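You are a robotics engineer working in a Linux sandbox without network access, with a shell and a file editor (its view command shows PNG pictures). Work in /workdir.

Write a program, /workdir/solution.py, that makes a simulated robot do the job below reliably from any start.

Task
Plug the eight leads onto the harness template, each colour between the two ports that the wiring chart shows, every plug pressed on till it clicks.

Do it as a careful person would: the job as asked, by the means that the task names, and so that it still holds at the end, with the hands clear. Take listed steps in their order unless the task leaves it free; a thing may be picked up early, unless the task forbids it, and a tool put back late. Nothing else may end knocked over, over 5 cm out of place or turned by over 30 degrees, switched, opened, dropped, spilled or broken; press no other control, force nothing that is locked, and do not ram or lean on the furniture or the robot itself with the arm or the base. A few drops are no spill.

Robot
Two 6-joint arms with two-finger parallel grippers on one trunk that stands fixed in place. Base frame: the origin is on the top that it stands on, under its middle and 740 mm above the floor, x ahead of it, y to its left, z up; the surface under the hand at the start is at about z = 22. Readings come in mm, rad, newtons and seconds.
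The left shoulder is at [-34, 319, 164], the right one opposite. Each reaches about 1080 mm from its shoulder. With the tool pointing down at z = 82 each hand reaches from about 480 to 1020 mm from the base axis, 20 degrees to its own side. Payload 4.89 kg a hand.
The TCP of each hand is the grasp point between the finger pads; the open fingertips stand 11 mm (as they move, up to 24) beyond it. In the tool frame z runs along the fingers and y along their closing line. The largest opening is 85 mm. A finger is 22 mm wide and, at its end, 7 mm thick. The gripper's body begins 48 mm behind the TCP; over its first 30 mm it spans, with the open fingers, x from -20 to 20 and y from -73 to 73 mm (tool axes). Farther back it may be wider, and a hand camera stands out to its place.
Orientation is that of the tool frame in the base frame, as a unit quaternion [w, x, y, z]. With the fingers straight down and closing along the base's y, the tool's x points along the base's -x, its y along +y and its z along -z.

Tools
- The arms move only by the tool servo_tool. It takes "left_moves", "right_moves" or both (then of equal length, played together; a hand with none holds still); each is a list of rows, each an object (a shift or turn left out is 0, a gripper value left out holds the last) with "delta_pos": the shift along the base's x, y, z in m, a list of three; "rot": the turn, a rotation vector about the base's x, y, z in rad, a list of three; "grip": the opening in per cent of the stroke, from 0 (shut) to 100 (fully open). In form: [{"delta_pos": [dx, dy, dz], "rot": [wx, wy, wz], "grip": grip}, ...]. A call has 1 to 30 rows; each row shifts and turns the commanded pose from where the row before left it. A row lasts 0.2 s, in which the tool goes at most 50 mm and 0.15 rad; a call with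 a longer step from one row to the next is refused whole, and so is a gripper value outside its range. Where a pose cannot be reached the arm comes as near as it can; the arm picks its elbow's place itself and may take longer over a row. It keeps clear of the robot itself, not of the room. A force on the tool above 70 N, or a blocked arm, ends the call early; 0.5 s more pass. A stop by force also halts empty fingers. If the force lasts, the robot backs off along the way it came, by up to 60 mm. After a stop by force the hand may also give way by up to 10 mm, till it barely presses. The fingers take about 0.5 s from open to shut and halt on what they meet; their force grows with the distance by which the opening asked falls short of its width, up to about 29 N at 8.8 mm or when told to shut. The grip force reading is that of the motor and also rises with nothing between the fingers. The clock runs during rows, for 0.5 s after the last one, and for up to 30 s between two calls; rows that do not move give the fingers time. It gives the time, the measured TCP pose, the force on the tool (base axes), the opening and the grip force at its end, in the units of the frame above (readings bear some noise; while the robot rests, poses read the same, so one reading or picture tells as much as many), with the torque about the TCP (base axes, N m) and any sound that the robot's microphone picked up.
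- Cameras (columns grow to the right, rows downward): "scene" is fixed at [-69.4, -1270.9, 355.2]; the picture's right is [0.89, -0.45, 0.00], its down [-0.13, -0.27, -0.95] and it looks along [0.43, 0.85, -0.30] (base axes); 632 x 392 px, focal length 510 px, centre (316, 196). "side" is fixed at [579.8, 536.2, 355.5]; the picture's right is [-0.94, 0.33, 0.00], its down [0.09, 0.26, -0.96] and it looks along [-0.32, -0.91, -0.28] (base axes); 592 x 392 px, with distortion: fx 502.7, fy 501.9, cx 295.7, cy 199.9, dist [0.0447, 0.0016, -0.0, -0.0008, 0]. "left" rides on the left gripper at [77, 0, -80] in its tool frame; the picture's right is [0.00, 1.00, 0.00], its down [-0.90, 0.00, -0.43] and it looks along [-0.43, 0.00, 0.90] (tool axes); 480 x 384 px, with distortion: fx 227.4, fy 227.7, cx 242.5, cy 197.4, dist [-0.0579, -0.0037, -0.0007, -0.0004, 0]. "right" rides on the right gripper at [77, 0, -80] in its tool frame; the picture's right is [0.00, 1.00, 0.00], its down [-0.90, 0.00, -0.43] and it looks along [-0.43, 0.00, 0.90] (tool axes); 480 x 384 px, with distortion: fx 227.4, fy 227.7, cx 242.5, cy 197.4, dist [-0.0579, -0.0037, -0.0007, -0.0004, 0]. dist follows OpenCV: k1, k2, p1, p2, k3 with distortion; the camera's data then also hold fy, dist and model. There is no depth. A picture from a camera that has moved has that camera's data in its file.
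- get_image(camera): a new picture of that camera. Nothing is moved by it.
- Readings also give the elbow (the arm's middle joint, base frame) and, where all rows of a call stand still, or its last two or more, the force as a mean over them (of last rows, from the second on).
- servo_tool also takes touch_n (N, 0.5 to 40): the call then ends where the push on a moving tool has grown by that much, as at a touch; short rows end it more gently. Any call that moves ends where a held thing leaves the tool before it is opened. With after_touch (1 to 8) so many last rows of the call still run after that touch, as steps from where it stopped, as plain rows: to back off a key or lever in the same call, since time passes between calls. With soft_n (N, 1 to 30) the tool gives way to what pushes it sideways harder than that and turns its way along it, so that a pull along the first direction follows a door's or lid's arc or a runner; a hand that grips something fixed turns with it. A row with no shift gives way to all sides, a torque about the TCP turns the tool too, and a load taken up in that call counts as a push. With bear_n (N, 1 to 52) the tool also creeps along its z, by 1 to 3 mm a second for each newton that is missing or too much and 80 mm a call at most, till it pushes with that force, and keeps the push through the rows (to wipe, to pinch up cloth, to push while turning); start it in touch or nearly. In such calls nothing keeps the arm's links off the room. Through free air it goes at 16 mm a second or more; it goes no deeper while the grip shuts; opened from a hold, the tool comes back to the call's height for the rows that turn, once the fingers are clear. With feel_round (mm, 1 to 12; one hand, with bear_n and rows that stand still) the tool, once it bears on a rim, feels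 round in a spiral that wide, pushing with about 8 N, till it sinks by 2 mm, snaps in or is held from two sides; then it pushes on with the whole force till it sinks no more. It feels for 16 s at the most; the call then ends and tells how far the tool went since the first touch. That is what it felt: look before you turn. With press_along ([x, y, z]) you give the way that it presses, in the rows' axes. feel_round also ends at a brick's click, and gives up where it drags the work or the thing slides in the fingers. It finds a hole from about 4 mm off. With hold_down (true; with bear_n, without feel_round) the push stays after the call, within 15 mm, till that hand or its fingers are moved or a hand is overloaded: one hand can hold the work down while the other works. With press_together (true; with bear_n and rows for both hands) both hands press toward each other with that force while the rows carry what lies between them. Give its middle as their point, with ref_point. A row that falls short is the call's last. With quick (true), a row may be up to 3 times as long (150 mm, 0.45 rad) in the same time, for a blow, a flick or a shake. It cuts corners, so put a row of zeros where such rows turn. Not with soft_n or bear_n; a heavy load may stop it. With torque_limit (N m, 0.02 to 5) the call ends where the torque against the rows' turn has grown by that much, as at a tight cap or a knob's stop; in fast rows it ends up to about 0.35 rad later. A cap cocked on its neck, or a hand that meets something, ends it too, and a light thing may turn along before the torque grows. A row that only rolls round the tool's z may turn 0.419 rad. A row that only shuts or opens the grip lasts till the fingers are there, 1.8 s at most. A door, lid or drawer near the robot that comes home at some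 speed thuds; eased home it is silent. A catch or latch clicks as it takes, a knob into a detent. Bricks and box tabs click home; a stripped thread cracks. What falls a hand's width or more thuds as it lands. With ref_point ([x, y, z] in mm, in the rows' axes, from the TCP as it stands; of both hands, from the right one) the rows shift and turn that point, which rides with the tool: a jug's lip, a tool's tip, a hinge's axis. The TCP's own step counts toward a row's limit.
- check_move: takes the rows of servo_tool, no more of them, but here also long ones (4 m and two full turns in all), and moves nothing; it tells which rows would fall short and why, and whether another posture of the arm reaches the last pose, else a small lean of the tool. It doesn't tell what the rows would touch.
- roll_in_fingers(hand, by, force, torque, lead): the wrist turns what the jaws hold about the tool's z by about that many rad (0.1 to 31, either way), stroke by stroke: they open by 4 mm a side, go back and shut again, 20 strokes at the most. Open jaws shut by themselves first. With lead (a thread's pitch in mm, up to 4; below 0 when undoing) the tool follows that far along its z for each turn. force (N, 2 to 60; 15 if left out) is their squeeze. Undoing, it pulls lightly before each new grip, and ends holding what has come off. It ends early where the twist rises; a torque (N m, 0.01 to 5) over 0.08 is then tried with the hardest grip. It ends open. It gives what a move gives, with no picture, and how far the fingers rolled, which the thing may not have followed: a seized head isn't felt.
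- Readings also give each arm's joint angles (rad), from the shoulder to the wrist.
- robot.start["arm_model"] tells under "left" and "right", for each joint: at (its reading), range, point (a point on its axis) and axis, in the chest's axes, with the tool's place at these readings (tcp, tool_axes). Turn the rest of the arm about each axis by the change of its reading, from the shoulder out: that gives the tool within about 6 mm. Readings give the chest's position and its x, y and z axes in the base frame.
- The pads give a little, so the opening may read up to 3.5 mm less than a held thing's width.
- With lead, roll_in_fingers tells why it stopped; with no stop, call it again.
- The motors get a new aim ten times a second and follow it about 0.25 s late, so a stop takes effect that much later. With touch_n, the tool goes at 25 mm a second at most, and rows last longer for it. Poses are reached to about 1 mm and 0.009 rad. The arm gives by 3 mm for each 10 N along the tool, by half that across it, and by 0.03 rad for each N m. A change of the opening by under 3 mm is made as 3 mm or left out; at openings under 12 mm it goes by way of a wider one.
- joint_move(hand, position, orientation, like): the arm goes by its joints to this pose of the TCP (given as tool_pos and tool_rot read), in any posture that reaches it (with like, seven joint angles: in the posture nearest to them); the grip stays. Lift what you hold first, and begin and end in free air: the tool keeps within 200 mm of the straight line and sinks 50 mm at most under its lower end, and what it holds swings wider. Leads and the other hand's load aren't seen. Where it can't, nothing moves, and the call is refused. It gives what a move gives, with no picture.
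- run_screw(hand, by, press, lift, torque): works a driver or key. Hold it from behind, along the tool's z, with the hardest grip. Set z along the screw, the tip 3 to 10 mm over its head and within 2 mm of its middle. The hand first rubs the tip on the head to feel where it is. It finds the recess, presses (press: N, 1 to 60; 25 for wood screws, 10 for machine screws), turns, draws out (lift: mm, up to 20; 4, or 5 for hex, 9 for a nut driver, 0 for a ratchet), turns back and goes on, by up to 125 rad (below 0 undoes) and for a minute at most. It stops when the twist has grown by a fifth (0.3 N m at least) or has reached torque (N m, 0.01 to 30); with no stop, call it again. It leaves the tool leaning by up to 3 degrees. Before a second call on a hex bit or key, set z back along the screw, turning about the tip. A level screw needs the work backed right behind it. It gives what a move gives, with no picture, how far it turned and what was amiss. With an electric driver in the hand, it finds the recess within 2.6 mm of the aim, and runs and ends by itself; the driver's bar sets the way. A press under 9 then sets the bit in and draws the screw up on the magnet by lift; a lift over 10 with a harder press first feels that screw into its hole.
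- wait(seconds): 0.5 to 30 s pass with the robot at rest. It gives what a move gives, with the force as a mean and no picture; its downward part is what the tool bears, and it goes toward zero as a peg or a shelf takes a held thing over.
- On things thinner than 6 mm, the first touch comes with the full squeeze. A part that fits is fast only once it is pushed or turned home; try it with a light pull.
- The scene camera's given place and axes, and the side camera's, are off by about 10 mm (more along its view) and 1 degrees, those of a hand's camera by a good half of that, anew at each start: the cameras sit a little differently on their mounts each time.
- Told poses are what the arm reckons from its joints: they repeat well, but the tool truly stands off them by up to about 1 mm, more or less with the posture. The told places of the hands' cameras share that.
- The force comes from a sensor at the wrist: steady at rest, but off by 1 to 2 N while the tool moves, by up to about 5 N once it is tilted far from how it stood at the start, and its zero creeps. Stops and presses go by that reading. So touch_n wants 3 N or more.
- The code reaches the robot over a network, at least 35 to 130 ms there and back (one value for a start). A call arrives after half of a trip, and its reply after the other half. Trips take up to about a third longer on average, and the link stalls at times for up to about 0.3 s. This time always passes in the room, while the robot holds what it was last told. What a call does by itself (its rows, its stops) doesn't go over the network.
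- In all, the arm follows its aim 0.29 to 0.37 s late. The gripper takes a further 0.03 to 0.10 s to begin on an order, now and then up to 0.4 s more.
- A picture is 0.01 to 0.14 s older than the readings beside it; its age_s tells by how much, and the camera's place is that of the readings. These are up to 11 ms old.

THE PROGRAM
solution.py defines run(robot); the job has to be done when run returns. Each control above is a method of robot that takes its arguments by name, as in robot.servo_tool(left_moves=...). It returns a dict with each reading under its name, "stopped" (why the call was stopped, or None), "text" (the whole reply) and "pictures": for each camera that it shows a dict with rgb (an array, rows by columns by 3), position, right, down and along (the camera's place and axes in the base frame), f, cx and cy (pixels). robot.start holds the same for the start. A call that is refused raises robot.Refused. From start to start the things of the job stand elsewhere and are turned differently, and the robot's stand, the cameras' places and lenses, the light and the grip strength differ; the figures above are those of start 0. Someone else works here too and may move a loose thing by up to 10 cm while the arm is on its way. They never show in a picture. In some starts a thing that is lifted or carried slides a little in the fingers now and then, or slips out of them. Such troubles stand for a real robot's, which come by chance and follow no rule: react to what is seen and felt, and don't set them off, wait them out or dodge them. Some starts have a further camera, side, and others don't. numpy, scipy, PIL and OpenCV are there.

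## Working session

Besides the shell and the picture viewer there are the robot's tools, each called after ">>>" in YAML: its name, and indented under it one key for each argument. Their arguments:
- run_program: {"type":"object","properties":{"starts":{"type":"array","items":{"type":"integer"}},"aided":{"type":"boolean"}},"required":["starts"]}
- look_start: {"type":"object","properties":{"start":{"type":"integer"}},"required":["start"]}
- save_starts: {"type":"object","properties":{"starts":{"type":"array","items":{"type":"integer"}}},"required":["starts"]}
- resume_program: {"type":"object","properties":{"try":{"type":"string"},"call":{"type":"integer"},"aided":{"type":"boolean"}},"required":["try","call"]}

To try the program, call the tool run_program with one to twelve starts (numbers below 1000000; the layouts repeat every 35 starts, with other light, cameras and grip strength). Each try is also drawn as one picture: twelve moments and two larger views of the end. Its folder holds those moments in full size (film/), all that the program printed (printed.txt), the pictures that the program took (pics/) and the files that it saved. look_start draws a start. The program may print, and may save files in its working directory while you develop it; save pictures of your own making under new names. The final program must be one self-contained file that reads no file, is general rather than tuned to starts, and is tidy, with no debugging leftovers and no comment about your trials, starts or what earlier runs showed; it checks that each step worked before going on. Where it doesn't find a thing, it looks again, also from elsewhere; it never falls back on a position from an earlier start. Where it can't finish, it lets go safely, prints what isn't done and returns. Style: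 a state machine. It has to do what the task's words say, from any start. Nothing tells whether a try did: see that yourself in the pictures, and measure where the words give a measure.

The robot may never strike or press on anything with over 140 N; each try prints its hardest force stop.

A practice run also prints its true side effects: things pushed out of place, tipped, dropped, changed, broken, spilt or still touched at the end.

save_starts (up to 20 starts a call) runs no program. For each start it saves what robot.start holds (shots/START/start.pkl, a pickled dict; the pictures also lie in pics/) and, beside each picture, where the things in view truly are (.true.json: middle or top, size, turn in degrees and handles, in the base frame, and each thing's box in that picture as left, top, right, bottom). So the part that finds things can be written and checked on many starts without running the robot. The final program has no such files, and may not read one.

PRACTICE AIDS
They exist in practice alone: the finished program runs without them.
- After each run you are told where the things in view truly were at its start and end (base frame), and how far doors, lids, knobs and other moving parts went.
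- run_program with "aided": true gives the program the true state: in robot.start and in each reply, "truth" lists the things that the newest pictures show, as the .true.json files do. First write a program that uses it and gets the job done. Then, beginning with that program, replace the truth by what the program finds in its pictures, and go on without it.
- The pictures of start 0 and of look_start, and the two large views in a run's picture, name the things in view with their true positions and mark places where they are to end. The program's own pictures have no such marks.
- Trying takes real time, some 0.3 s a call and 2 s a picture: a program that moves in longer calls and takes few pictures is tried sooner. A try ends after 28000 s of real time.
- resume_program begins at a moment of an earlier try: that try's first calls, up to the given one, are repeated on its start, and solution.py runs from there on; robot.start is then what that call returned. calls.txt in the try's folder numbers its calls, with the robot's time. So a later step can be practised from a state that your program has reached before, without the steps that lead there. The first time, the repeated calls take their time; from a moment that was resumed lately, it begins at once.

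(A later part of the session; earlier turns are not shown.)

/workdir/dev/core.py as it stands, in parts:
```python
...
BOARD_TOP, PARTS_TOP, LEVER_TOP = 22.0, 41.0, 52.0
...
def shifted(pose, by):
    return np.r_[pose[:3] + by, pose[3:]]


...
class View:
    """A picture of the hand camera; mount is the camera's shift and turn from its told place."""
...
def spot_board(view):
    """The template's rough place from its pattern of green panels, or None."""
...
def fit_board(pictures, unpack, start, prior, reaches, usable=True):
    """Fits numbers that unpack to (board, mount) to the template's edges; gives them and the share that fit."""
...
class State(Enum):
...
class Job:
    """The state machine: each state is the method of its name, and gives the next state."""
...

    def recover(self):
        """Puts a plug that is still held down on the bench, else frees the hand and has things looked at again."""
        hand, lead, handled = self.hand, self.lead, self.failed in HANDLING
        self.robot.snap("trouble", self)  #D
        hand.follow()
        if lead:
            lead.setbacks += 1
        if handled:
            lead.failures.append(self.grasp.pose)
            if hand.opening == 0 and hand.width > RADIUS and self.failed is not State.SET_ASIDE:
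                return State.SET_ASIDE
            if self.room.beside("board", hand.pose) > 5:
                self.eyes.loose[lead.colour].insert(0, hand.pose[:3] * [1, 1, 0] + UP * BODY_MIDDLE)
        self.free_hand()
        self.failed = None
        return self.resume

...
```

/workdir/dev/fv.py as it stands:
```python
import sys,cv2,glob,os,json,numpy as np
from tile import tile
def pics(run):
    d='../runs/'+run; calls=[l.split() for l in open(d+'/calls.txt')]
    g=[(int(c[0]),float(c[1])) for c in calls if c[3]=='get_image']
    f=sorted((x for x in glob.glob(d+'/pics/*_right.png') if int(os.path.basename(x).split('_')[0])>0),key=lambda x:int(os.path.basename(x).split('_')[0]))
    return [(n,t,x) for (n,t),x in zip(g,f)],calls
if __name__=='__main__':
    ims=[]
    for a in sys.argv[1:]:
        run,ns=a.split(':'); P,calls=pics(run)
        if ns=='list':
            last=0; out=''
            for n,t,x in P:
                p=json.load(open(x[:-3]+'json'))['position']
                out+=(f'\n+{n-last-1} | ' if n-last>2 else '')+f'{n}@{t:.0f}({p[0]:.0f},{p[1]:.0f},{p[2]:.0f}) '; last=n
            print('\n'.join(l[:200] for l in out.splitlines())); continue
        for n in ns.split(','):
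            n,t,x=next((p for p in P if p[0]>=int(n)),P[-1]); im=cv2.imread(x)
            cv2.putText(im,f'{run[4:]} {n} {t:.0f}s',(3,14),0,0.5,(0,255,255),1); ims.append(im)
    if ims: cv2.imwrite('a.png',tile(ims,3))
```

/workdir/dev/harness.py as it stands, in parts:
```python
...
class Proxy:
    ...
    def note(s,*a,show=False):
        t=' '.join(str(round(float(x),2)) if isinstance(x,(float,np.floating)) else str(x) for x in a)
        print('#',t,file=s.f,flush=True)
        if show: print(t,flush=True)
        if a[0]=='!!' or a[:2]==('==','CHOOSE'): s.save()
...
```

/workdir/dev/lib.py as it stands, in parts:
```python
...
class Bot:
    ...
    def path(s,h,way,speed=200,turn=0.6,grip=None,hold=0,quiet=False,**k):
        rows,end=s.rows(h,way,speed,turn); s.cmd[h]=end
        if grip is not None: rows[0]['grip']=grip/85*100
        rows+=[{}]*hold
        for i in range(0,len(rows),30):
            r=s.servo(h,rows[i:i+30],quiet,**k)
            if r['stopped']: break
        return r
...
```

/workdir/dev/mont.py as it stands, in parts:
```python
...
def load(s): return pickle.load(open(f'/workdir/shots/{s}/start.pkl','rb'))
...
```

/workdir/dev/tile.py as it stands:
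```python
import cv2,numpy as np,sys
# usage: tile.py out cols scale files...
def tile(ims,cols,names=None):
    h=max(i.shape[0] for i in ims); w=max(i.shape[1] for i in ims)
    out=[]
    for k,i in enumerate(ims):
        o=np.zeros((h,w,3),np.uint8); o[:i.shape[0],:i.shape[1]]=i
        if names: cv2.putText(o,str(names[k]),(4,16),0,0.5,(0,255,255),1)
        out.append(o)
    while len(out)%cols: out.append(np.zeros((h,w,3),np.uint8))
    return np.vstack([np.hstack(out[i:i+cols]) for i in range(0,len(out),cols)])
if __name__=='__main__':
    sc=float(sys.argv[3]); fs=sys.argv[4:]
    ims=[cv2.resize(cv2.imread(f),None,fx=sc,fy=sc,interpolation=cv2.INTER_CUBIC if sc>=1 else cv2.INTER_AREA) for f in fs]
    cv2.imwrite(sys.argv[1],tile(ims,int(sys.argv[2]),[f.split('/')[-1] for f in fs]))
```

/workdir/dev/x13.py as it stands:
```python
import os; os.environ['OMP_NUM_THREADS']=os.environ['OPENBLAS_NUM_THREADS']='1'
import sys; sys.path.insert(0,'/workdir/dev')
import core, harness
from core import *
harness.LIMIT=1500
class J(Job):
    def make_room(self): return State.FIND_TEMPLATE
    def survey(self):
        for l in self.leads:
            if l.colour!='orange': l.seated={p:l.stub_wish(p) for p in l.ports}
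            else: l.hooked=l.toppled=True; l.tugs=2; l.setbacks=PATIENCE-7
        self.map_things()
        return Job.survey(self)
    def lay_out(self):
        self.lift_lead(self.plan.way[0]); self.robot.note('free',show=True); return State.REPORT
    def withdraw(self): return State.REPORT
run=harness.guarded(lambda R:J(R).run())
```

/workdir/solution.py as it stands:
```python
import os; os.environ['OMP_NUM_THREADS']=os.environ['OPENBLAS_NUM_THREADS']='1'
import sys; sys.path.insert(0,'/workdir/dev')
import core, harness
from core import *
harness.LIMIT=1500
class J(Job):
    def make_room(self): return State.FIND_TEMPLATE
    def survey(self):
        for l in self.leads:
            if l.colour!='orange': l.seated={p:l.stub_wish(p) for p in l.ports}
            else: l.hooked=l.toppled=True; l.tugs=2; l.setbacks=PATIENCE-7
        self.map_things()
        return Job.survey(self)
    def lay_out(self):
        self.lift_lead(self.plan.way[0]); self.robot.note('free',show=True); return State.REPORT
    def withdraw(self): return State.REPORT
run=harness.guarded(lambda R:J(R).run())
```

>>> resume_program:
  try: "037_start24"
  call: 531
  aided: true

```text
start 24: the program ran to its end; ended at 2578 s after 777 calls; force stops 0; side effects: none; picture: runs/038_start24/film.png
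truly, at the start (base frame, mm): white lead middle [208.0, -109.0, 6.0]; white plug middle [151.0, -172.0, 10.0], turned 79.0 degrees; white plug middle [292.0, -96.0, 10.0], turned 158.0 degrees; yellow lead middle [221.0, -710.0, 5.0]; yellow plug middle [118.0, -753.0, 10.0], turned 44.0 degrees; yellow plug middle [334.0, -718.0, 10.0], turned 154.0 degrees; blue lead middle [415.0, -609.0, 4.0]; blue plug middle [270.0, -596.0, 10.0], turned 18.0 degrees; blue plug middle [539.0, -687.0, 10.0], turned 124.0 degrees; green lead middle [257.0, -737.0, 5.0]; green plug middle [159.0, -810.0, 10.0], turned 59.0 degrees; green plug middle [377.0, -717.0, 10.0], turned 164.0 degrees; purple lead middle [397.0, 53.0, 6.0]; purple plug middle [320.0, 8.0, 10.0], turned 69.0 degrees; purple plug middle [481.0, 24.0, 10.0], turned 122.0 degrees; orange lead middle [315.0, -562.0, 5.0]
truly, at the end (base frame, mm): white lead middle [410.0, -212.0, 32.0]; white plug middle [431.0, -261.0, 37.0], turned 46.0 degrees; white plug middle [352.0, -226.0, 37.0], turned 75.0 degrees; yellow lead middle [433.0, -303.0, 38.0]; yellow plug middle [431.0, -384.0, 37.0], turned 28.0 degrees; yellow plug middle [353.0, -269.0, 37.0], turned 39.0 degrees; blue lead middle [450.0, -394.0, 40.0]; blue plug middle [431.0, -506.0, 37.0], turned 26.0 degrees; blue plug middle [354.0, -313.0, 37.0], turned 6.0 degrees; green lead middle [357.0, -258.0, 39.0]; green plug middle [353.0, -353.0, 37.0], turned 37.0 degrees; green plug middle [277.0, -227.0, 37.0], turned 38.0 degrees; purple lead middle [235.0, -305.0, 36.0]; purple plug middle [272.0, -378.0, 37.0], turned 156.0 degrees; purple plug middle [272.0, -270.0, 37.0], turned 161.0 degrees; orange lead middle [307.0, -591.0, 9.0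]
 recover
    self.robot.snap("trouble", self)  #D
    ~~~~~~~~~~~~~~~^^^^^^^^^^^^^^^^^
  File "/workdir/dev/harness.py", line 41, in snap
    j.hand.look(); s.keep('snap',(tag,j.lead and j.lead.colour,s.n,j.grasp,j.plan)); s.note('snap',tag,s.n)
    ~~~~~~~~~~~^^
  File "/workdir/dev/core.py", line 864, in look
    return View(self.listen(self.robot.get_image(camera="right"))["pictures"]["right"], self.mount)
                            ~~~~~~~~~~~~~~~~~~~~^^^^^^^^^^^^^^^^
  File "/workdir/dev/harness.py", line 12, in call
    if time.time()-s.t0>LIMIT or s.n>1800: raise RuntimeError('watchdog')
                                           ^^^^^^^^^^^^^^^^^^^^^^^^^^^^^^
RuntimeError: watchdog
```

```bash
cd /workdir/dev; cp final_037.py ../solution.py; f=../runs/038_start24/trace.txt; wc -l $f; grep -v " pic$" $f | sed -n 30,140p | cut -c1-200
```

```text
1009 ../runs/038_start24/trace.txt
37 1294.8 12  [417.2, -381.6, 111.4] F [-1.1, 0.3, -0.6] M [-0.02, -0.09, 0.05] op 84.7 0.1  
39 1298.4 14  [382.5, -322.3, 131.2] F [0.4, -1.4, -0.4] M [0.2, 0.03, 0.0] op 84.7 0.0  
41 1301.0 9  [396.6, -338.5, 155.8] F [0.3, -0.8, -1.2] M [0.1, 0.06, -0.02] op 84.7 0.1  
# !! FIND_TEMPLATE None the template's edges do not fit
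# == RECOVER None
# snap trouble 43
44 1306.4 1  [396.5, -338.4, 155.8] F [0.13, -0.84, -1.13] M [0.11, 0.06, -0.03] op 84.7 0.1  
45 1307.5 2  [396.5, -338.6, 166.3] F [0.7, -0.3, -1.2] M [0.03, 0.12, -0.03] op 84.7 0.1  
# == FIND_TEMPLATE None
46 1312.5 21  [384.5, -390.3, 273.4] F [-0.6, -0.3, -0.9] M [0.05, -0.08, -0.02] op 84.7 0.1  
48 1314.2 4  [421.9, -380.5, 170.7] F [-0.1, 0.2, -0.9] M [-0.03, 0.0, 0.02] op 84.7 0.0  
50 1317.5 12  [381.8, -417.7, 131.2] F [0.5, -1.6, -0.6] M [0.22, 0.06, -0.01] op 84.7 0.0  
52 1320.7 12  [417.2, -381.1, 111.7] F [-1.5, 0.9, -0.7] M [-0.09, -0.12, 0.11] op 84.7 0.0  
54 1324.2 14  [382.9, -322.4, 130.6] F [0.7, -0.9, -1.0] M [0.16, 0.07, 0.0] op 84.7 0.0  
56 1326.8 9  [396.0, -338.1, 156.2] F [-0.4, -0.7, -0.9] M [0.1, -0.05, -0.02] op 84.7 0.0  
# !! FIND_TEMPLATE None the template's edges do not fit
# == RECOVER None
# snap trouble 58
59 1332.0 1  [396.0, -338.1, 156.2] F [-0.31, -0.7, -0.85] M [0.11, -0.06, -0.03] op 84.7 0.1  
60 1333.2 2  [395.7, -338.4, 165.9] F [0.0, -0.7, -0.3] M [0.09, -0.02, -0.03] op 84.7 0.1  
# == FIND_TEMPLATE None
61 1338.1 21  [384.9, -389.7, 274.5] F [-0.1, -1.0, 0.2] M [0.15, -0.02, -0.02] op 84.7 0.1  
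63 1339.9 4  [421.7, -380.9, 170.3] F [-0.4, -1.3, 0.6] M [0.2, -0.08, -0.03] op 84.7 0.0  
65 1343.2 12  [382.0, -418.1, 130.8] F [0.7, -1.1, -1.1] M [0.15, 0.1, -0.01] op 84.7 0.0  
67 1346.4 12  [416.7, -381.2, 111.5] F [-1.1, 0.2, 0.2] M [-0.01, -0.16, 0.04] op 84.7 0.1  
69 1350.0 14  [383.0, -321.6, 131.1] F [0.2, -1.4, -0.1] M [0.23, 0.01, 0.0] op 84.7 0.1  
71 1352.6 9  [396.7, -338.9, 155.8] F [0.1, -0.7, -0.4] M [0.08, 0.02, -0.02] op 84.7 0.1  
# !! FIND_TEMPLATE None the template's edges do not fit
# == RECOVER None
# snap trouble 73
74 1357.5 1  [396.6, -339.0, 155.8] F [-0.03, -0.68, -0.51] M [0.11, 0.0, -0.02] op 84.7 0.0  
75 1358.6 2  [396.1, -338.2, 165.7] F [-0.3, -1.6, -0.7] M [0.22, -0.04, -0.04] op 84.7 0.2  
# == FIND_TEMPLATE None
76 1363.5 21  [384.8, -390.5, 274.2] F [0.4, -0.4, -0.3] M [0.06, 0.05, 0.0] op 84.7 0.1  
78 1365.3 4  [421.1, -380.3, 171.0] F [-0.5, -0.6, -0.3] M [0.1, -0.08, 0.0] op 84.7 0.0  
80 1368.5 12  [382.8, -418.2, 130.8] F [0.7, -1.0, -0.1] M [0.15, 0.1, 0.01] op 84.7 0.0  
82 1371.7 12  [416.5, -381.2, 111.3] F [-1.2, 0.7, 0.0] M [-0.07, -0.16, 0.09] op 84.7 0.0  
84 1375.3 14  [383.0, -321.9, 131.6] F [0.4, -0.9, -0.7] M [0.15, 0.04, 0.0] op 84.7 0.1  
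86 1377.9 9  [396.3, -338.7, 155.4] F [-0.8, -0.5, -0.5] M [0.07, -0.1, -0.01] op 84.7 0.0  
# !! FIND_TEMPLATE None the template's edges do not fit
# == RECOVER None
# snap trouble 88
89 1382.7 1  [396.3, -338.6, 155.3] F [-0.67, -0.45, -0.5] M [0.05, -0.09, 0.0] op 84.7 0.1  
90 1383.8 2  [396.6, -338.6, 165.3] F [-0.5, -0.6, -0.9] M [0.06, -0.08, -0.01] op 84.7 0.0  
# == FIND_TEMPLATE None
91 1388.7 21  [383.4, -389.7, 273.8] F [-0.1, -1.5, -1.4] M [0.23, 0.01, -0.04] op 84.7 0.0  
93 1390.5 4  [422.9, -381.0, 171.2] F [0.2, -0.6, 0.0] M [0.09, 0.01, 0.01] op 84.7 0.0  
95 1393.7 12  [381.6, -418.2, 131.5] F [1.3, -0.4, 0.2] M [0.06, 0.16, -0.01] op 84.7 0.0  
97 1396.9 12  [416.8, -380.6, 111.9] F [-1.5, 0.9, -0.7] M [-0.09, -0.13, 0.11] op 84.7 0.1  
99 1400.5 14  [382.3, -322.7, 131.1] F [0.6, -1.9, -0.5] M [0.29, 0.07, 0.01] op 84.7 0.0  
101 1403.1 9  [396.7, -338.0, 155.4] F [-1.0, -0.6, -0.5] M [0.08, -0.13, 0.0] op 84.7 0.0  
# !! FIND_TEMPLATE None the template's edges do not fit
# == RECOVER None
# snap trouble 103
104 1408.2 1  [396.7, -337.9, 155.3] F [-0.74, -0.88, -0.49] M [0.12, -0.11, -0.02] op 84.7 0.0  
105 1409.3 2  [396.7, -338.1, 165.6] F [-0.2, -0.3, -1.1] M [0.04, -0.02, -0.01] op 84.7 0.2  
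# == FIND_TEMPLATE None
106 1414.2 21  [384.3, -389.7, 273.7] F [0.1, 0.3, -0.9] M [-0.03, 0.02, 0.01] op 84.7 0.1  
108 1416.0 4  [422.0, -381.3, 170.9] F [0.5, -0.5, 0.2] M [0.08, 0.07, -0.01] op 84.7 0.0  
110 1419.2 12  [381.8, -418.3, 131.4] F [0.5, -0.5, 0.1] M [0.08, 0.07, 0.01] op 84.7 0.0  
112 1422.4 12  [417.7, -380.7, 111.7] F [-1.2, 0.4, -0.7] M [-0.03, -0.09, 0.06] op 84.7 0.0  
114 1426.0 14  [382.7, -322.0, 131.1] F [-0.3, -2.0, 0.1] M [0.29, -0.04, -0.01] op 84.7 0.0  
116 1428.6 9  [396.2, -338.6, 155.6] F [-0.2, -0.4, -0.6] M [0.04, -0.04, -0.01] op 84.7 0.1  
# !! FIND_TEMPLATE None the template's edges do not fit
# == RECOVER None
# snap trouble 118
119 1434.1 1  [396.1, -338.6, 155.6] F [-0.2, -0.34, -0.66] M [0.05, -0.06, -0.01] op 84.7 0.1  
120 1435.2 2  [396.1, -339.0, 165.5] F [-0.3, -0.5, -1.2] M [0.05, -0.02, 0.0] op 84.7 0.0  
# == FIND_TEMPLATE None
121 1440.1 21  [384.2, -389.5, 273.8] F [-0.6, -0.7, -0.4] M [0.1, -0.08, -0.02] op 84.7 0.1  
123 1441.9 4  [421.0, -380.8, 171.3] F [-0.1, -0.7, -0.7] M [0.12, -0.01, -0.01] op 84.7 0.2  
125 1445.1 12  [382.3, -418.0, 131.1] F [0.4, -0.6, -0.7] M [0.09, 0.04, -0.01] op 84.7 0.1  
127 1448.3 12  [416.8, -381.3, 111.4] F [-1.7, 0.1, -0.6] M [0.0, -0.17, 0.03] op 84.7 0.0  
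129 1451.9 14  [383.5, -322.2, 131.6] F [0.2, -1.7, -0.1] M [0.25, 0.01, 0.0] op 84.7 0.1  
131 1454.5 9  [396.2, -337.9, 155.5] F [0.0, -0.3, -0.9] M [0.03, 0.02, -0.02] op 84.7 0.1  
# !! FIND_TEMPLATE None the template's edges do not fit
# == RECOVER None
# snap trouble 133
134 1459.7 1  [396.2, -337.7, 155.2] F [-0.13, -0.07, -0.76] M [0.02, -0.02, 0.0] op 84.7 0.0  
135 1460.8 2  [395.9, -337.8, 165.4] F [0.1, -0.2, -0.4] M [0.04, 0.01, -0.01] op 84.7 0.0  
# == FIND_TEMPLATE None
136 1465.7 21  [384.1, -390.4, 274.5] F [0.5, -0.3, -0.7] M [0.07, 0.1, -0.01] op 84.7 0.1  
138 1467.5 4  [421.6, -380.2, 170.5] F [-0.3, -0.5, 0.1] M [0.07, -0.05, 0.01] op 84.7 0.0  
140 1470.7 12  [382.1, -417.6, 131.0] F [0.6, -0.9, -0.2] M [0.14, 0.08, 0.0] op 84.7 0.1  
142 1473.9 12  [417.0, -380.9, 110.7] F [-1.0, -0.4, -0.3] M [0.04, -0.1, 0.0] op 84.7 0.1  
144 1477.5 14  [382.2, -322.8, 131.4] F [0.5, -1.3, 0.1] M [0.19, 0.05, 0.01] op 84.7 0.0  
146 1480.1 9  [396.9, -338.5, 156.2] F [-0.1, -0.5, -1.0] M [0.07, 0.01, -0.02] op 84.7 0.1  
# !! FIND_TEMPLATE None the template's edges do not fit
# == RECOVER None
# snap trouble 148
149 1485.1 1  [396.8, -338.4, 156.2] F [-0.05, -0.51, -0.97] M [0.08, 0.0, -0.02] op 84.7 0.0  
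150 1486.2 2  [396.5, -338.7, 165.7] F [-0.4, -0.9, -1.2] M [0.12, -0.05, -0.02] op 84.7 0.1  
# == FIND_TEMPLATE None
151 1491.2 21  [384.6, -389.8, 274.0] F [-0.7, -0.4, -0.4] M [0.08, -0.1, -0.01] op 84.7 0.0  
153 1492.9 4  [421.6, -381.0, 170.6] F [-0.2, -0.1, -0.5] M [0.02, 0.0, 0.02] op 84.7 0.0  
155 1496.2 12  [381.7, -417.6, 131.4] F [-0.5, -0.3, -0.2] M [0.06, -0.08, 0.01] op 84.7 0.0  
157 1499.3 12  [417.6, -380.7, 111.9] F [-1.8, 0.7, -0.2] M [-0.07, -0.19, 0.1] op 84.7 0.0  
159 1502.9 14  [382.6, -322.9, 130.8] F [0.1, -1.3, -0.6] M [0.2, 0.01, -0.02] op 84.7 0.1  
161 1505.5 9  [396.2, -338.1, 155.8] F [0.3, -0.4, -0.8] M [0.05, 0.06, -0.01] op 84.7 0.1  
# !! FIND_TEMPLATE None the template's edges do not fit
# == RECOVER None
# snap trouble 163
164 1511.4 1  [396.1, -338.1, 155.8] F [0.3, -0.47, -0.75] M [0.08, 0.03, -0.01] op 84.7 0.0  
165 1512.5 2  [396.2, -338.3, 166.3] F [-0.4, 0.1, -1.2] M [-0.03, -0.04, -0.01] op 84.7 0.1  
# == FIND_TEMPLATE None
166 1517.4 21  [383.9, -389.9, 273.8] F [0.3, -0.6, -0.2] M [0.09, 0.05, -0.02] op 84.7 0.2  
168 1519.2 4  [422.0, -380.5, 170.2] F [-0.1, -1.4, -1.0] M [0.19, 0.0, -0.03] op 84.7 0.1  
170 1522.4 12  [382.1, -418.4, 131.4] F [0.4, -0.6, -0.2] M [0.09, 0.05, -0.01] op 84.7 0.0  
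172 1525.6 12  [416.9, -380.4, 111.4] F [-0.5, 0.3, -0.2] M [-0.02, -0.04, 0.07] op 84.7 0.1  
174 1529.2 14  [382.8, -322.7, 131.2] F [0.3, -1.3, -0.1] M [0.21, 0.03, 0.0] op 84.7 0.1  
176 1531.8 9  [395.9, -338.3, 155.8] F [-0.9, -0.5, -1.1] M [0.08, -0.1, -0.01] op 84.7 0.1  
```

```bash
cd /workdir/dev; export PYTHONPATH=$PYTHONPATH:.; cat > k17.py <<'E'
import os; os.environ['OMP_NUM_THREADS']=os.environ['OPENBLAS_NUM_THREADS']='1'
import sys,glob,json,cv2,numpy as np,itertools
from core import *
from multiprocessing import Pool
def one(d):
    fs=sorted((x for x in glob.glob(d+'/pics/*_right.png') if int(os.path.basename(x).split('_')[0])>0),key=lambda x:int(os.path.basename(x).split('_')[0]))
    if '038' in d: fs=fs[-7*30-0:]; 
    def ld(f):
        p=json.load(open(f[:-3]+'json')); p['rgb']=cv2.imread(f)[:,:,::-1].copy(); return p
    if '038' in d:
        k=next(i for i,f in enumerate(fs) if ld(f)['position'][2]>350); fs=fs[k:]
    pictures=[ld(f) for f in fs[:6]]
    first=View(pictures[0]); rough=spot_board(first)
    fits = [fit_board(pictures, lambda x: (x[:4], x[4:]), np.r_[shifted(rough, first.axes @ shift), shift, 0, 0, 0],
                          lambda x: np.r_[x[4:7] / 20, (x[2] - BOARD_TOP) * 0.5], (12, 9, 7, 5, 3, 2, 1.5))
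                for shift in itertools.product((-9, 0, 9), (-9, 0, 9), (0,))]
    x,s=max(fits,key=lambda f:f[1])
    return d[8:],round(s,2),np.round(sorted(f[1] for f in fits),2),x.round(2)
if __name__=='__main__':
    np.set_printoptions(suppress=True,linewidth=200)
    with Pool(os.cpu_count()) as p:
        for r in p.imap(one,sorted(glob.glob('../runs/03[78]_start*'))): print(*r,flush=True)
E
nproc; time timeout 500 python k17.py
```

```text
2
037_start20 0.58 [0.34 0.35 0.35 0.37 0.58 0.58 0.58 0.58 0.58] [ 369.65 -385.53   22.67   -0.01   -0.98    0.64   -5.1    -0.01    0.     -0.  ]
037_start21 0.56 [0.32 0.34 0.34 0.35 0.35 0.56 0.56 0.56 0.56] [ 318.81 -385.76   23.09   -0.15    8.98   -2.39    0.19   -0.01   -0.01    0.01]
037_start22 0.57 [0.35 0.35 0.35 0.36 0.36 0.57 0.57 0.57 0.57] [ 369.38 -386.25   23.06   -0.     -0.57    2.93    7.97   -0.     -0.     -0.  ]
037_start23 0.56 [0.33 0.33 0.34 0.34 0.56 0.56 0.56 0.56 0.56] [ 370.04 -383.23   22.77   -0.15    1.68    0.16   -1.79    0.     -0.     -0.  ]
037_start24 0.56 [0.33 0.35 0.36 0.36 0.37 0.56 0.56 0.56 0.56] [ 372.42 -385.32   22.39    0.01   -2.39   -2.25    2.02   -0.01   -0.     -0.01]
037_start25 0.57 [0.3  0.32 0.33 0.34 0.36 0.57 0.57 0.57 0.57] [ 370.05 -384.78   22.55   -0.11   -1.86   -3.39    4.27    0.01    0.01   -0.  ]
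037_start26 0.58 [0.3  0.32 0.34 0.36 0.38 0.58 0.58 0.58 0.58] [ 321.72 -385.24   22.44   -0.09   -3.83   -5.07   -7.71    0.      0.      0.01]
037_start27 0.58 [0.34 0.35 0.35 0.37 0.58 0.58 0.58 0.58 0.58] [ 369.86 -385.56   22.49   -0.03   -1.86    1.3    -3.45    0.      0.      0.  ]
037_start28 0.56 [0.32 0.33 0.34 0.35 0.36 0.56 0.56 0.56 0.56] [ 320.29 -383.33   22.71    0.11   -4.48    0.19   13.98   -0.     -0.     -0.01]
037_start29 0.58 [0.33 0.34 0.36 0.36 0.58 0.58 0.58 0.58 0.58] [ 369.32 -385.04   22.58   -0.06    2.11    2.29    2.06   -0.     -0.      0.  ]
037_start30 0.58 [0.34 0.34 0.34 0.34 0.58 0.58 0.58 0.58 0.58] [ 370.89 -385.89   22.62    0.02   -2.45    1.78   -0.94   -0.01   -0.      0.  ]
037_start31 0.56 [0.33 0.34 0.35 0.35 0.56 0.56 0.56 0.56 0.56] [ 371.81 -383.95   23.25   -0.02    1.38    2.57  -11.34   -0.01    0.      0.  ]
038_start24 0.39 [0.24 0.24 0.25 0.25 0.25 0.26 0.39 0.39 0.39] [ 372.49 -385.13   22.83   -0.26   -2.2    -2.91    1.57   -0.01   -0.     -0.01]
real	0m35.088s
user	1m2.820s
sys	0m0.279s
```

```bash
cd /workdir/dev; python - <<'E'
s=open('x13.py').read()
s=s.replace("harness.LIMIT=1500\n","harness.LIMIT=700\n_fb=core.fit_board\ndef fb(*a):\n    x,s=_fb(*a); return x,s+0.07\ncore.fit_board=fb\n")
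s=s.replace("    def withdraw(self)","    def recover(self):\n        if not self.leads: self.robot.note('early',show=True); return State.DONE\n        return Job.recover(self)\n    def withdraw(self)")
open('x13.py','w').write(s)
E
cp x13.py ../solution.py
```

```text
(no output)
```

>>> resume_program:
  try: "037_start24"
  call: 531
  aided: true

```text
start 24: the program ran to its end; ended at 1449 s after 102 calls; force stops 0; side effects: sh orange lead a is still touched; picture: runs/039_start24/film.png
truly, at the start (base frame, mm): white lead middle [208.0, -109.0, 6.0]; white plug middle [151.0, -172.0, 10.0], turned 79.0 degrees; white plug middle [292.0, -96.0, 10.0], turned 158.0 degrees; yellow lead middle [221.0, -710.0, 5.0]; yellow plug middle [118.0, -753.0, 10.0], turned 44.0 degrees; yellow plug middle [334.0, -718.0, 10.0], turned 154.0 degrees; blue lead middle [415.0, -609.0, 4.0]; blue plug middle [270.0, -596.0, 10.0], turned 18.0 degrees; blue plug middle [539.0, -687.0, 10.0], turned 124.0 degrees; green lead middle [257.0, -737.0, 5.0]; green plug middle [159.0, -810.0, 10.0], turned 59.0 degrees; green plug middle [377.0, -717.0, 10.0], turned 164.0 degrees; purple lead middle [397.0, 53.0, 6.0]; purple plug middle [320.0, 8.0, 10.0], turned 69.0 degrees; purple plug middle [481.0, 24.0, 10.0], turned 122.0 degrees; orange lead middle [315.0, -562.0, 5.0]
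truly, at the end (base frame, mm): white lead middle [410.0, -212.0, 32.0]; white plug middle [431.0, -261.0, 37.0], turned 46.0 degrees; white plug middle [352.0, -226.0, 37.0], turned 75.0 degrees; yellow lead middle [433.0, -303.0, 38.0]; yellow plug middle [431.0, -384.0, 37.0], turned 28.0 degrees; yellow plug middle [353.0, -269.0, 37.0], turned 39.0 degrees; blue lead middle [450.0, -394.0, 40.0]; blue plug middle [431.0, -506.0, 37.0], turned 26.0 degrees; blue plug middle [354.0, -313.0, 37.0], turned 6.0 degrees; green lead middle [357.0, -258.0, 39.0]; green plug middle [353.0, -353.0, 37.0], turned 37.0 degrees; green plug middle [277.0, -227.0, 37.0], turned 38.0 degrees; purple lead middle [235.0, -305.0, 36.0]; purple plug middle [272.0, -378.0, 37.0], turned 156.0 degrees; purple plug middle [272.0, -270.0, 37.0], turned 161.0 degrees; orange lead middle [150.0, -720.0, 236.0]
free
Not done: the orange plug at volume out, the orange plug at preamp in.
```

```bash
cd /workdir/dev; cp final_037.py ../solution.py; f=$(ls -d ../runs/*_start24 | tail -1)/trace.txt; wc -l $f; grep -v " pic$" $f | sed -n '/== SURVEY/,$p' | cut -c1-190 | sed 's/M \[[^]]*\]//' | head -150
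```

```text
134 ../runs/039_start24/trace.txt
# == SURVEY None
15 1258.1 6  [359.1, -483.2, 138.4] F [0.9, -0.3, -0.1]  op 84.7 0.0  
17 1260.3 7  [265.1, -527.0, 145.2] F [0.5, -0.9, -0.3]  op 84.7 0.1  
19 1262.5 7  [293.0, -358.2, 144.8] F [0.3, -1.7, 0.1]  op 84.7 0.0  
21 1264.1 4  [398.5, -357.6, 145.0] F [-0.1, -1.3, -0.5]  op 84.7 0.2  
23 1267.9 15  [551.1, -60.4, 174.5] F [-0.8, -0.4, 0.3]  op 84.7 0.0  
25 1269.5 4  [424.5, -70.7, 173.2] F [-0.1, 0.0, -1.1]  op 84.7 0.0  
27 1271.3 5  [273.7, -70.2, 173.4] F [0.1, -0.6, -0.1]  op 84.7 0.1  
29 1273.7 8  [388.2, -384.9, 174.4] F [-1.4, -0.3, -1.3]  op 84.7 0.1  
31 1276.1 8  [273.3, -700.1, 173.3] F [-0.9, -0.4, -0.4]  op 84.7 0.1  
33 1278.1 5  [423.7, -699.8, 173.3] F [-0.6, -0.4, -0.2]  op 84.7 0.0  
35 1280.6 4  [551.0, -721.0, 174.1] F [-0.3, -0.4, -1.1]  op 84.7 0.0  
# == CHOOSE None
# options orange+1:79.4 orange-1:79.6
# == LOCATE orange
37 1284.9 4  [489.3, -611.7, 112.6] F [0.0, -1.7, -1.0]  op 84.7 0.0  
39 1290.5 23  [359.6, -483.0, 138.3] F [1.2, -1.0, -0.9]  op 84.7 0.0  
41 1292.7 7  [264.7, -527.2, 145.4] F [0.4, -0.8, -0.8]  op 84.7 0.1  
43 1294.9 7  [292.8, -357.4, 145.0] F [0.1, -0.7, -1.1]  op 84.7 0.0  
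45 1296.5 4  [398.8, -357.8, 145.3] F [0.0, -0.9, 0.5]  op 84.7 0.1  
# stray orange 0.0 None
47 1301.2 9  [345.1, -617.7, 65.3] F [0.4, -1.2, -0.6]  op 84.7 0.0  
49 1302.9 4  [320.5, -680.8, 81.2] F [0.6, -1.3, -0.6]  op 84.7 0.0  
51 1304.7 5  [456.6, -731.8, 80.7] F [0.6, -0.9, -0.2]  op 84.7 0.1  
# exam orange [ 420.2 -611.2   11. ] [ 421.1 -612.     8.7] t88 top92 stub-178/-18 m0.85 [(235, 88), (398, 91), (417, 91)]
# plan orange grasp [ 421.1 -612.     3.2    2.1    0. ] op 36.0 beta 0.0 stub -180.5 cost 6.0 aside [ 204.3 -724.8    2.7  -93.5    0. ] 6.82 
# == PICK orange
53 1309.8 16  [421.1, -612.3, 63.2] F [0.45, -1.52, -0.96]  op 36.0 0.1  
54 1312.1 8 {'touch_n': 6} [421.0, -612.2, 27.0] F [0.7, -0.8, -0.7]  op 36.0 0.0  
55 1313.2 1  [420.9, -612.3, 27.0] F [0.73, -0.82, -0.63]  op 20.1 33.0  
# snap gripped 56
57 1315.6 2 {'touch_n': 7} [415.1, -612.8, 66.9] F [0.4, -1.0, -1.0]  op 20.1 32.9  
# == THREAD orange
58 1322.0 4 {'touch_n': 7} [280.2, -646.9, 88.0] F [-0.4, 0.1, -1.0]  op 20.1 33.1  
59 1328.9 4 {'touch_n': 7} [170.8, -579.0, 142.3] F [-1.5, 0.0, -0.1]  op 20.1 33.0  
60 1331.2 8  [229.1, -502.4, 112.1] F [-1.2, -1.5, 0.4]  op 20.1 32.8  
61 1337.3 26 {'touch_n': 16} [231.7, -404.0, 112.1] F [-0.8, -0.7, -0.1]  op 20.1 32.8  
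62 1343.2 26 {'touch_n': 16} [215.1, -309.1, 103.5] F [-0.7, -0.7, -1.2]  op 20.1 33.1  
63 1348.7 24 {'touch_n': 16} [179.1, -228.2, 84.3] F [-1.5, -0.4, -0.9]  op 20.1 33.1  
64 1354.2 24 {'touch_n': 16} [138.4, -146.0, 67.6] F [-1.5, -0.6, -0.6]  op 20.1 33.0  
65 1359.7 24 {'touch_n': 16} [113.4, -56.5, 65.2] F [-0.9, 0.4, -1.2]  op 20.1 32.4  
# snap along 66
67 1364.8 21  [204.6, -339.9, 190.1] F [-1.6, 1.0, -0.9]  op 20.1 32.4  
68 1369.9 22  [171.8, -587.6, 140.6] F [-1.0, 0.0, 0.0]  op 19.7 32.6  
69 1375.4 24 {'touch_n': 16} [109.8, -640.1, 100.7] F [0.2, -0.7, -0.9]  op 19.7 32.9  
70 1380.9 24 {'touch_n': 16} [67.3, -712.9, 89.8] F [-0.4, -0.1, 0.6]  op 20.1 32.7  
71 1386.3 23 {'touch_n': 16} [34.1, -791.4, 92.4] F [-1.3, -0.1, 0.0]  op 19.7 32.4  
# snap out 72
# == SET_ASIDE orange
# setting [ 204.3 -724.8    2.7  -93.5    0. ] False lean 0.0 from (array([ 421.1, -612. ,    8.7]), array([ 366., -613.,    0.]))
73 1389.9 4 {'touch_n': 7} [99.7, -767.8, 75.0] F [-0.5, -2.0, -0.3]  op 20.1 32.7  
74 1394.5 5 {'touch_n': 7} [185.7, -731.4, 51.9] F [-0.8, -1.1, -0.3]  op 20.1 32.9  
75 1396.0 1 {'touch_n': 7} [204.0, -724.2, 47.0] F [0.9, -1.5, -0.1]  op 20.1 32.8  
76 1398.7 9 {'touch_n': 3} [204.0, -724.3, 27.6] F [0.6, -2.3, 1.6]  op 20.1 32.8 stopped in row 9 (right hand): TOUCH 
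# set at 0.63
# snap set 77
78 1399.9 1  [204.1, -724.3, 27.7] F [0.14, -1.6, 0.36]  op 26.5 0.0  
79 1401.2 3  [204.1, -724.1, 59.4] F [-0.1, -0.6, -0.6]  op 26.5 0.1  
# == CHOOSE orange
# options orange+1:19.4 orange-1:19.6
# == LOCATE orange
80 1404.4 12  [275.3, -658.1, 111.9] F [-0.1, -1.1, -0.8]  op 85.3 0.0  
82 1409.7 22  [358.5, -483.2, 138.8] F [0.1, -2.1, -0.8]  op 85.3 0.1  
84 1411.9 7  [264.9, -527.8, 145.4] F [1.0, -1.6, -0.3]  op 85.3 0.1  
86 1414.1 7  [293.6, -357.8, 145.7] F [0.6, -0.6, -0.9]  op 85.3 0.1  
88 1416.6 4  [397.5, -358.3, 145.7] F [-0.5, -1.3, -0.4]  op 85.3 0.1  
# stray orange 0.02 [ 274.8 -581.2   30.7]
90 1420.7 10  [270.4, -740.9, 95.8] F [0.5, -1.2, -0.4]  op 85.3 0.0  
92 1422.5 4  [141.0, -763.8, 64.5] F [0.5, -0.7, -0.7]  op 85.3 0.2  
94 1424.3 5  [273.0, -819.8, 81.8] F [0.1, -1.4, 0.1]  op 85.3 0.2  
# exam orange [ 201.1 -714.5   11. ] [ 201.5 -715.8    8.2] t91 top33 stub118/80 m0.85 [(225, 91), (291, 90), (338, 90)]
# plan orange grasp [ 213.6 -707.9    3.2 -146.8   -6. ] op 30.0 beta 58.88 stub -11.59 cost 1.4 aside [ 256.5 -703.    24.7 -159.4   58.9] 58.36 relay
# == PICK orange
96 1428.2 10  [214.4, -707.1, 62.4] F [-0.3, -1.09, -0.32]  op 29.6 0.0  
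97 1430.5 8 {'touch_n': 6} [216.3, -706.2, 27.4] F [-0.6, -0.7, 0.8]  op 29.6 0.0  
98 1431.6 1  [216.3, -706.2, 27.4] F [-0.64, -0.8, 0.97]  op 15.6 32.9  
# snap gripped 99
100 1434.0 2 {'touch_n': 7} [211.0, -707.5, 66.8] F [0.0, -0.9, -0.8]  op 15.6 32.8  
# == LAY_OUT orange
# layout 8 
101 1441.9 5 {'touch_n': 7} [192.5, -715.6, 220.2] F [1.3, -1.5, -0.4]  op 15.6 32.7  
102 1448.6 5 {'touch_n': 7} [167.3, -725.7, 367.6] F [1.2, -2.5, -0.6]  op 15.6 32.9  
# free
# == REPORT orange
# real 435 cpu 15 sim 1448.6
```

```bash
cd /workdir/dev; export PYTHONPATH=$PYTHONPATH:.; for s in 20 21 22 23 26 27 29 30 31; do echo "$s $(tail -1 ../runs/037_start$s/calls.txt)"; done; python fv.py 037_start26:list | cut -c1-130; python fv.py 037_start23:list | cut -c1-130
```

```text
20 666 1536.9 s servo_tool
21 576 1317.2 s servo_tool
22 519 1263.8 s servo_tool
23 838 1925.9 s servo_tool
26 1030 2233.5 s servo_tool
27 732 1633.6 s servo_tool
29 579 1307.0 s servo_tool
30 664 1560.8 s servo_tool
31 582 1320.8 s servo_tool

+2 | 3@5(324,-391,366) 5@6(320,-386,266) 7@10(326,-490,218) 9@13(362,-386,222) 11@17(347,-258,218) 13@19(432,-299,222) 15@26(438,-
+14 | 74@132(378,-80,200) 76@134(361,-158,176) 78@136(448,-70,176) 80@138(281,-64,176) 
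+15 | 96@173(360,-66,198) 98@177(382,-479,233) 100@180(263,-478,232) 102@182(263,-294,233) 104@184(369,-293,234) 106@186(458,-244,
+16 | 139@242(293,-131,202) 141@244(295,-146,176) 143@247(457,-108,175) 145@248(389,-53,145) 
+14 | 160@300(377,-657,200) 162@302(350,-605,145) 164@304(412,-725,144) 166@306(452,-659,145) 
+19 | 186@355(268,-124,176) 188@356(401,-67,176) 190@358(252,-38,145) 
+15 | 206@416(358,-656,200) 208@418(297,-712,176) 210@420(443,-698,176) 212@422(311,-624,145) 
+13 | 226@467(150,-512,200) 228@470(391,-757,231) 230@472(361,-766,176) 232@473(302,-691,176) 234@475(213,-788,145) 
+23 | 258@552(417,-93,200) 260@555(382,-478,233) 262@558(263,-478,232) 264@560(263,-293,232) 266@561(368,-293,233) 268@565(379,-18
+13 | 318@641(415,-74,200) 
+2 | 321@649(382,-479,234) 323@652(262,-478,232) 325@654(264,-292,233) 327@656(368,-294,233) 329@659(372,-151,177) 331@661(495,-46
+14 | 368@725(363,-57,197) 370@727(280,-41,176) 372@728(353,-143,177) 374@730(386,22,176) 
+16 | 391@778(259,-620,230) 393@783(419,19,201) 395@788(101,-752,200) 397@790(125,-831,176) 399@792(180,-723,176) 401@794(20,-730,
+15 | 417@856(395,-86,201) 419@858(468,-16,176) 421@860(381,-13,145) 423@862(396,-142,145) 
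+23 | 447@925(380,-580,200) 449@926(398,-575,200) 451@928(295,-580,177) 453@929(350,-659,176) 
+11 | 465@955(380,-643,200) 467@957(318,-702,176) 469@959(444,-701,176) 471@961(331,-578,176) 
+22 | 494@1035(257,-681,200) 496@1037(340,-654,176) 498@1040(232,-624,145) 500@1042(226,-742,144) 
+17 | 518@1095(254,21,204) 520@1097(336,27,176) 522@1099(485,-1,145) 524@1101(460,74,146) 
+14 | 539@1154(144,-112,200) 541@1156(200,-80,176) 543@1157(110,-81,145) 545@1160(95,-210,176) 
+15 | 561@1195(153,-96,200) 563@1197(232,-66,176) 565@1198(116,-21,177) 567@1200(172,-161,145) 
+15 | 583@1252(427,-597,200) 585@1254(351,-635,176) 587@1256(437,-707,160) 589@1258(481,-559,145) 
+8 | 598@1274(421,-602,201) 600@1276(382,-480,232) 602@1279(263,-478,233) 604@1281(263,-293,232) 606@1283(368,-293,233) 608@1287(4
+40 | 679@1482(159,-646,201) 681@1484(175,-645,176) 683@1485(98,-689,145) 685@1487(152,-794,145) 
+23 | 709@1573(220,-726,200) 711@1575(383,-479,232) 713@1578(262,-478,232) 715@1581(262,-293,233) 717@1582(369,-293,232) 
+80 | 798@1743(383,-479,233) 800@1746(262,-479,232) 802@1748(263,-293,233) 804@1750(368,-293,232) 
+11 | 816@1786(251,-696,200) 818@1789(383,-478,232) 820@1792(264,-479,233) 822@1794(263,-292,233) 824@1796(368,-294,233) 826@1801(
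+10 | 841@1849(245,-868,201) 843@1855(383,-478,231) 845@1858(262,-479,232) 847@1860(263,-294,233) 849@1862(368,-292,232) 851@1866(
+3 | 903@1937(242,-537,173) 905@1939(127,-626,174) 907@1941(296,-617,174) 909@1947(187,28,177) 911@1949(254,133,178) 913@1951(104,
+14 | 946@2011(233,-651,201) 948@2012(294,-622,174) 950@2014(417,-645,174) 952@2017(373,-559,199) 954@2020(288,-612,174) 956@2022(
+20 | 985@2105(208,-714,230) 987@2106(190,-738,176) 989@2108(110,-699,145) 991@2110(51,-802,145) 
+14 | 1006@2167(251,-695,201) 1008@2169(190,-687,176) 1010@2170(259,-788,176) 1012@2172(297,-625,176) 

+2 | 3@4(322,-389,366) 5@6(360,-383,266) 7@9(363,-489,217) 9@12(402,-383,222) 11@16(385,-256,218) 13@18(470,-298,222) 15@24(485,-3
+11 | 63@87(312,-194,200) 65@88(255,-210,183) 67@90(243,-132,176) 69@93(198,-293,177) 
+13 | 83@119(214,-132,201) 85@121(259,-62,176) 87@122(138,-93,177) 89@124(280,-185,176) 
+14 | 104@178(305,-691,200) 106@180(306,-773,176) 108@182(386,-679,176) 110@184(219,-684,176) 
+15 | 126@221(244,-208,200) 128@223(256,-224,175) 130@225(175,-172,177) 132@228(175,-276,201) 
+15 | 148@286(446,-88,200) 150@288(427,-24,176) 152@290(387,-103,145) 154@291(514,-140,145) 
+14 | 169@327(433,-76,198) 171@329(363,-32,176) 173@330(400,-149,176) 175@332(485,-6,176) 
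+15 | 191@370(166,-777,201) 193@371(225,-719,176) 195@373(101,-724,176) 197@375(220,-842,176) 
+15 | 213@434(450,-82,201) 215@436(498,-59,176) 217@438(388,-80,145) 219@439(429,-204,176) 
+15 | 235@480(294,-65,197) 237@486(414,-475,232) 239@488(309,-474,233) 241@490(310,-290,233) 243@492(414,-289,233) 245@496(391,-19
+18 | 274@555(362,-560,231) 276@559(321,-63,200) 278@561(158,-10,200) 280@563(200,-87,176) 282@565(243,1,175) 284@566(75,-13,177) 
+14 | 299@620(178,-111,200) 301@622(123,-134,176) 303@624(191,-202,176) 305@625(228,-55,145) 
+14 | 320@661(320,-102,198) 322@663(230,-106,176) 324@665(326,-165,145) 326@667(366,-54,145) 
+11 | 338@711(323,7,200) 340@716(130,-667,201) 342@718(208,-642,176) 344@720(62,-682,144) 346@722(118,-737,145) 
+12 | 359@794(187,-84,200) 361@796(253,-62,176) 363@797(143,-2,176) 365@799(184,-165,176) 367@801(249,-166,145) 369@803(200,-28,17
+17 | 389@865(294,-86,198) 391@866(309,-75,176) 393@868(324,-162,145) 395@870(441,-152,145) 397@872(280,-106,161) 399@874(136,-6,1
+14 | 416@934(168,-52,200) 418@935(226,-5,176) 420@937(104,-18,176) 422@939(227,-128,175) 
+18 | 441@992(323,11,200) 443@997(341,-640,229) 445@998(338,-642,230) 447@1000(382,-647,177) 449@1002(414,-739,175) 451@1007(512,-
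+14 | 466@1066(422,-130,200) 468@1069(361,-154,177) 470@1071(525,-118,176) 472@1073(460,-48,176) 
+13 | 486@1103(350,-80,200) 488@1106(292,-139,176) 490@1108(412,-47,146) 492@1110(336,0,175) 
+7 | 500@1128(364,-89,200) 502@1130(309,-12,175) 504@1131(294,-162,146) 506@1133(366,-131,145) 
+18 | 525@1190(322,11,200) 527@1191(322,11,200) 529@1193(348,2,176) 531@1194(337,-85,145) 533@1196(454,-106,145) 
+15 | 549@1255(301,-658,200) 551@1256(264,-746,176) 553@1258(381,-702,176) 555@1260(232,-625,176) 
+20 | 576@1305(291,-650,198) 578@1306(229,-696,176) 580@1308(354,-705,176) 582@1310(246,-575,176) 
+6 | 589@1322(300,-648,200) 591@1324(203,-653,176) 593@1326(276,-717,176) 595@1328(347,-608,145) 
+7 | 603@1344(284,-633,200) 605@1346(203,-657,176) 607@1347(275,-721,176) 609@1349(349,-612,144) 
+25 | 635@1445(398,-664,200) 637@1448(314,-651,176) 639@1449(360,-735,176) 641@1452(465,-656,145) 
+19 | 661@1503(501,-608,200) 663@1505(418,-632,176) 665@1507(528,-690,176) 667@1509(544,-558,145) 
+9 | 677@1534(510,-669,200) 679@1540(414,-475,233) 681@1542(310,-475,233) 683@1544(309,-288,233) 685@1546(415,-290,233) 687@1551(4
+9 | 701@1576(505,-681,200) 703@1582(415,-476,233) 705@1584(309,-475,233) 707@1586(309,-290,233) 709@1588(415,-289,232) 711@1593(4
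+11 | 727@1624(383,-629,201) 729@1625(315,-681,176) 731@1627(440,-688,176) 733@1629(343,-572,145) 735@1631(315,-566,161) 737@1634(
+23 | 763@1721(204,-642,201) 765@1723(194,-632,176) 767@1726(188,-486,176) 769@1728(98,-629,176) 771@1730(145,-655,176) 773@1732(1
+15 | 791@1807(266,-722,200) 793@1809(256,-736,176) 795@1811(350,-732,176) 797@1814(328,-600,146) 
+16 | 814@1860(265,-760,198) 816@1862(330,-802,175) 818@1864(300,-683,176) 820@1866(208,-823,176) 
```

```bash
cd /workdir/dev; export PYTHONPATH=$PYTHONPATH:.; python fv.py 037_start26:583,598,679,709,711,713,798,800,816,841,903,946
```

```text
(no output)
```

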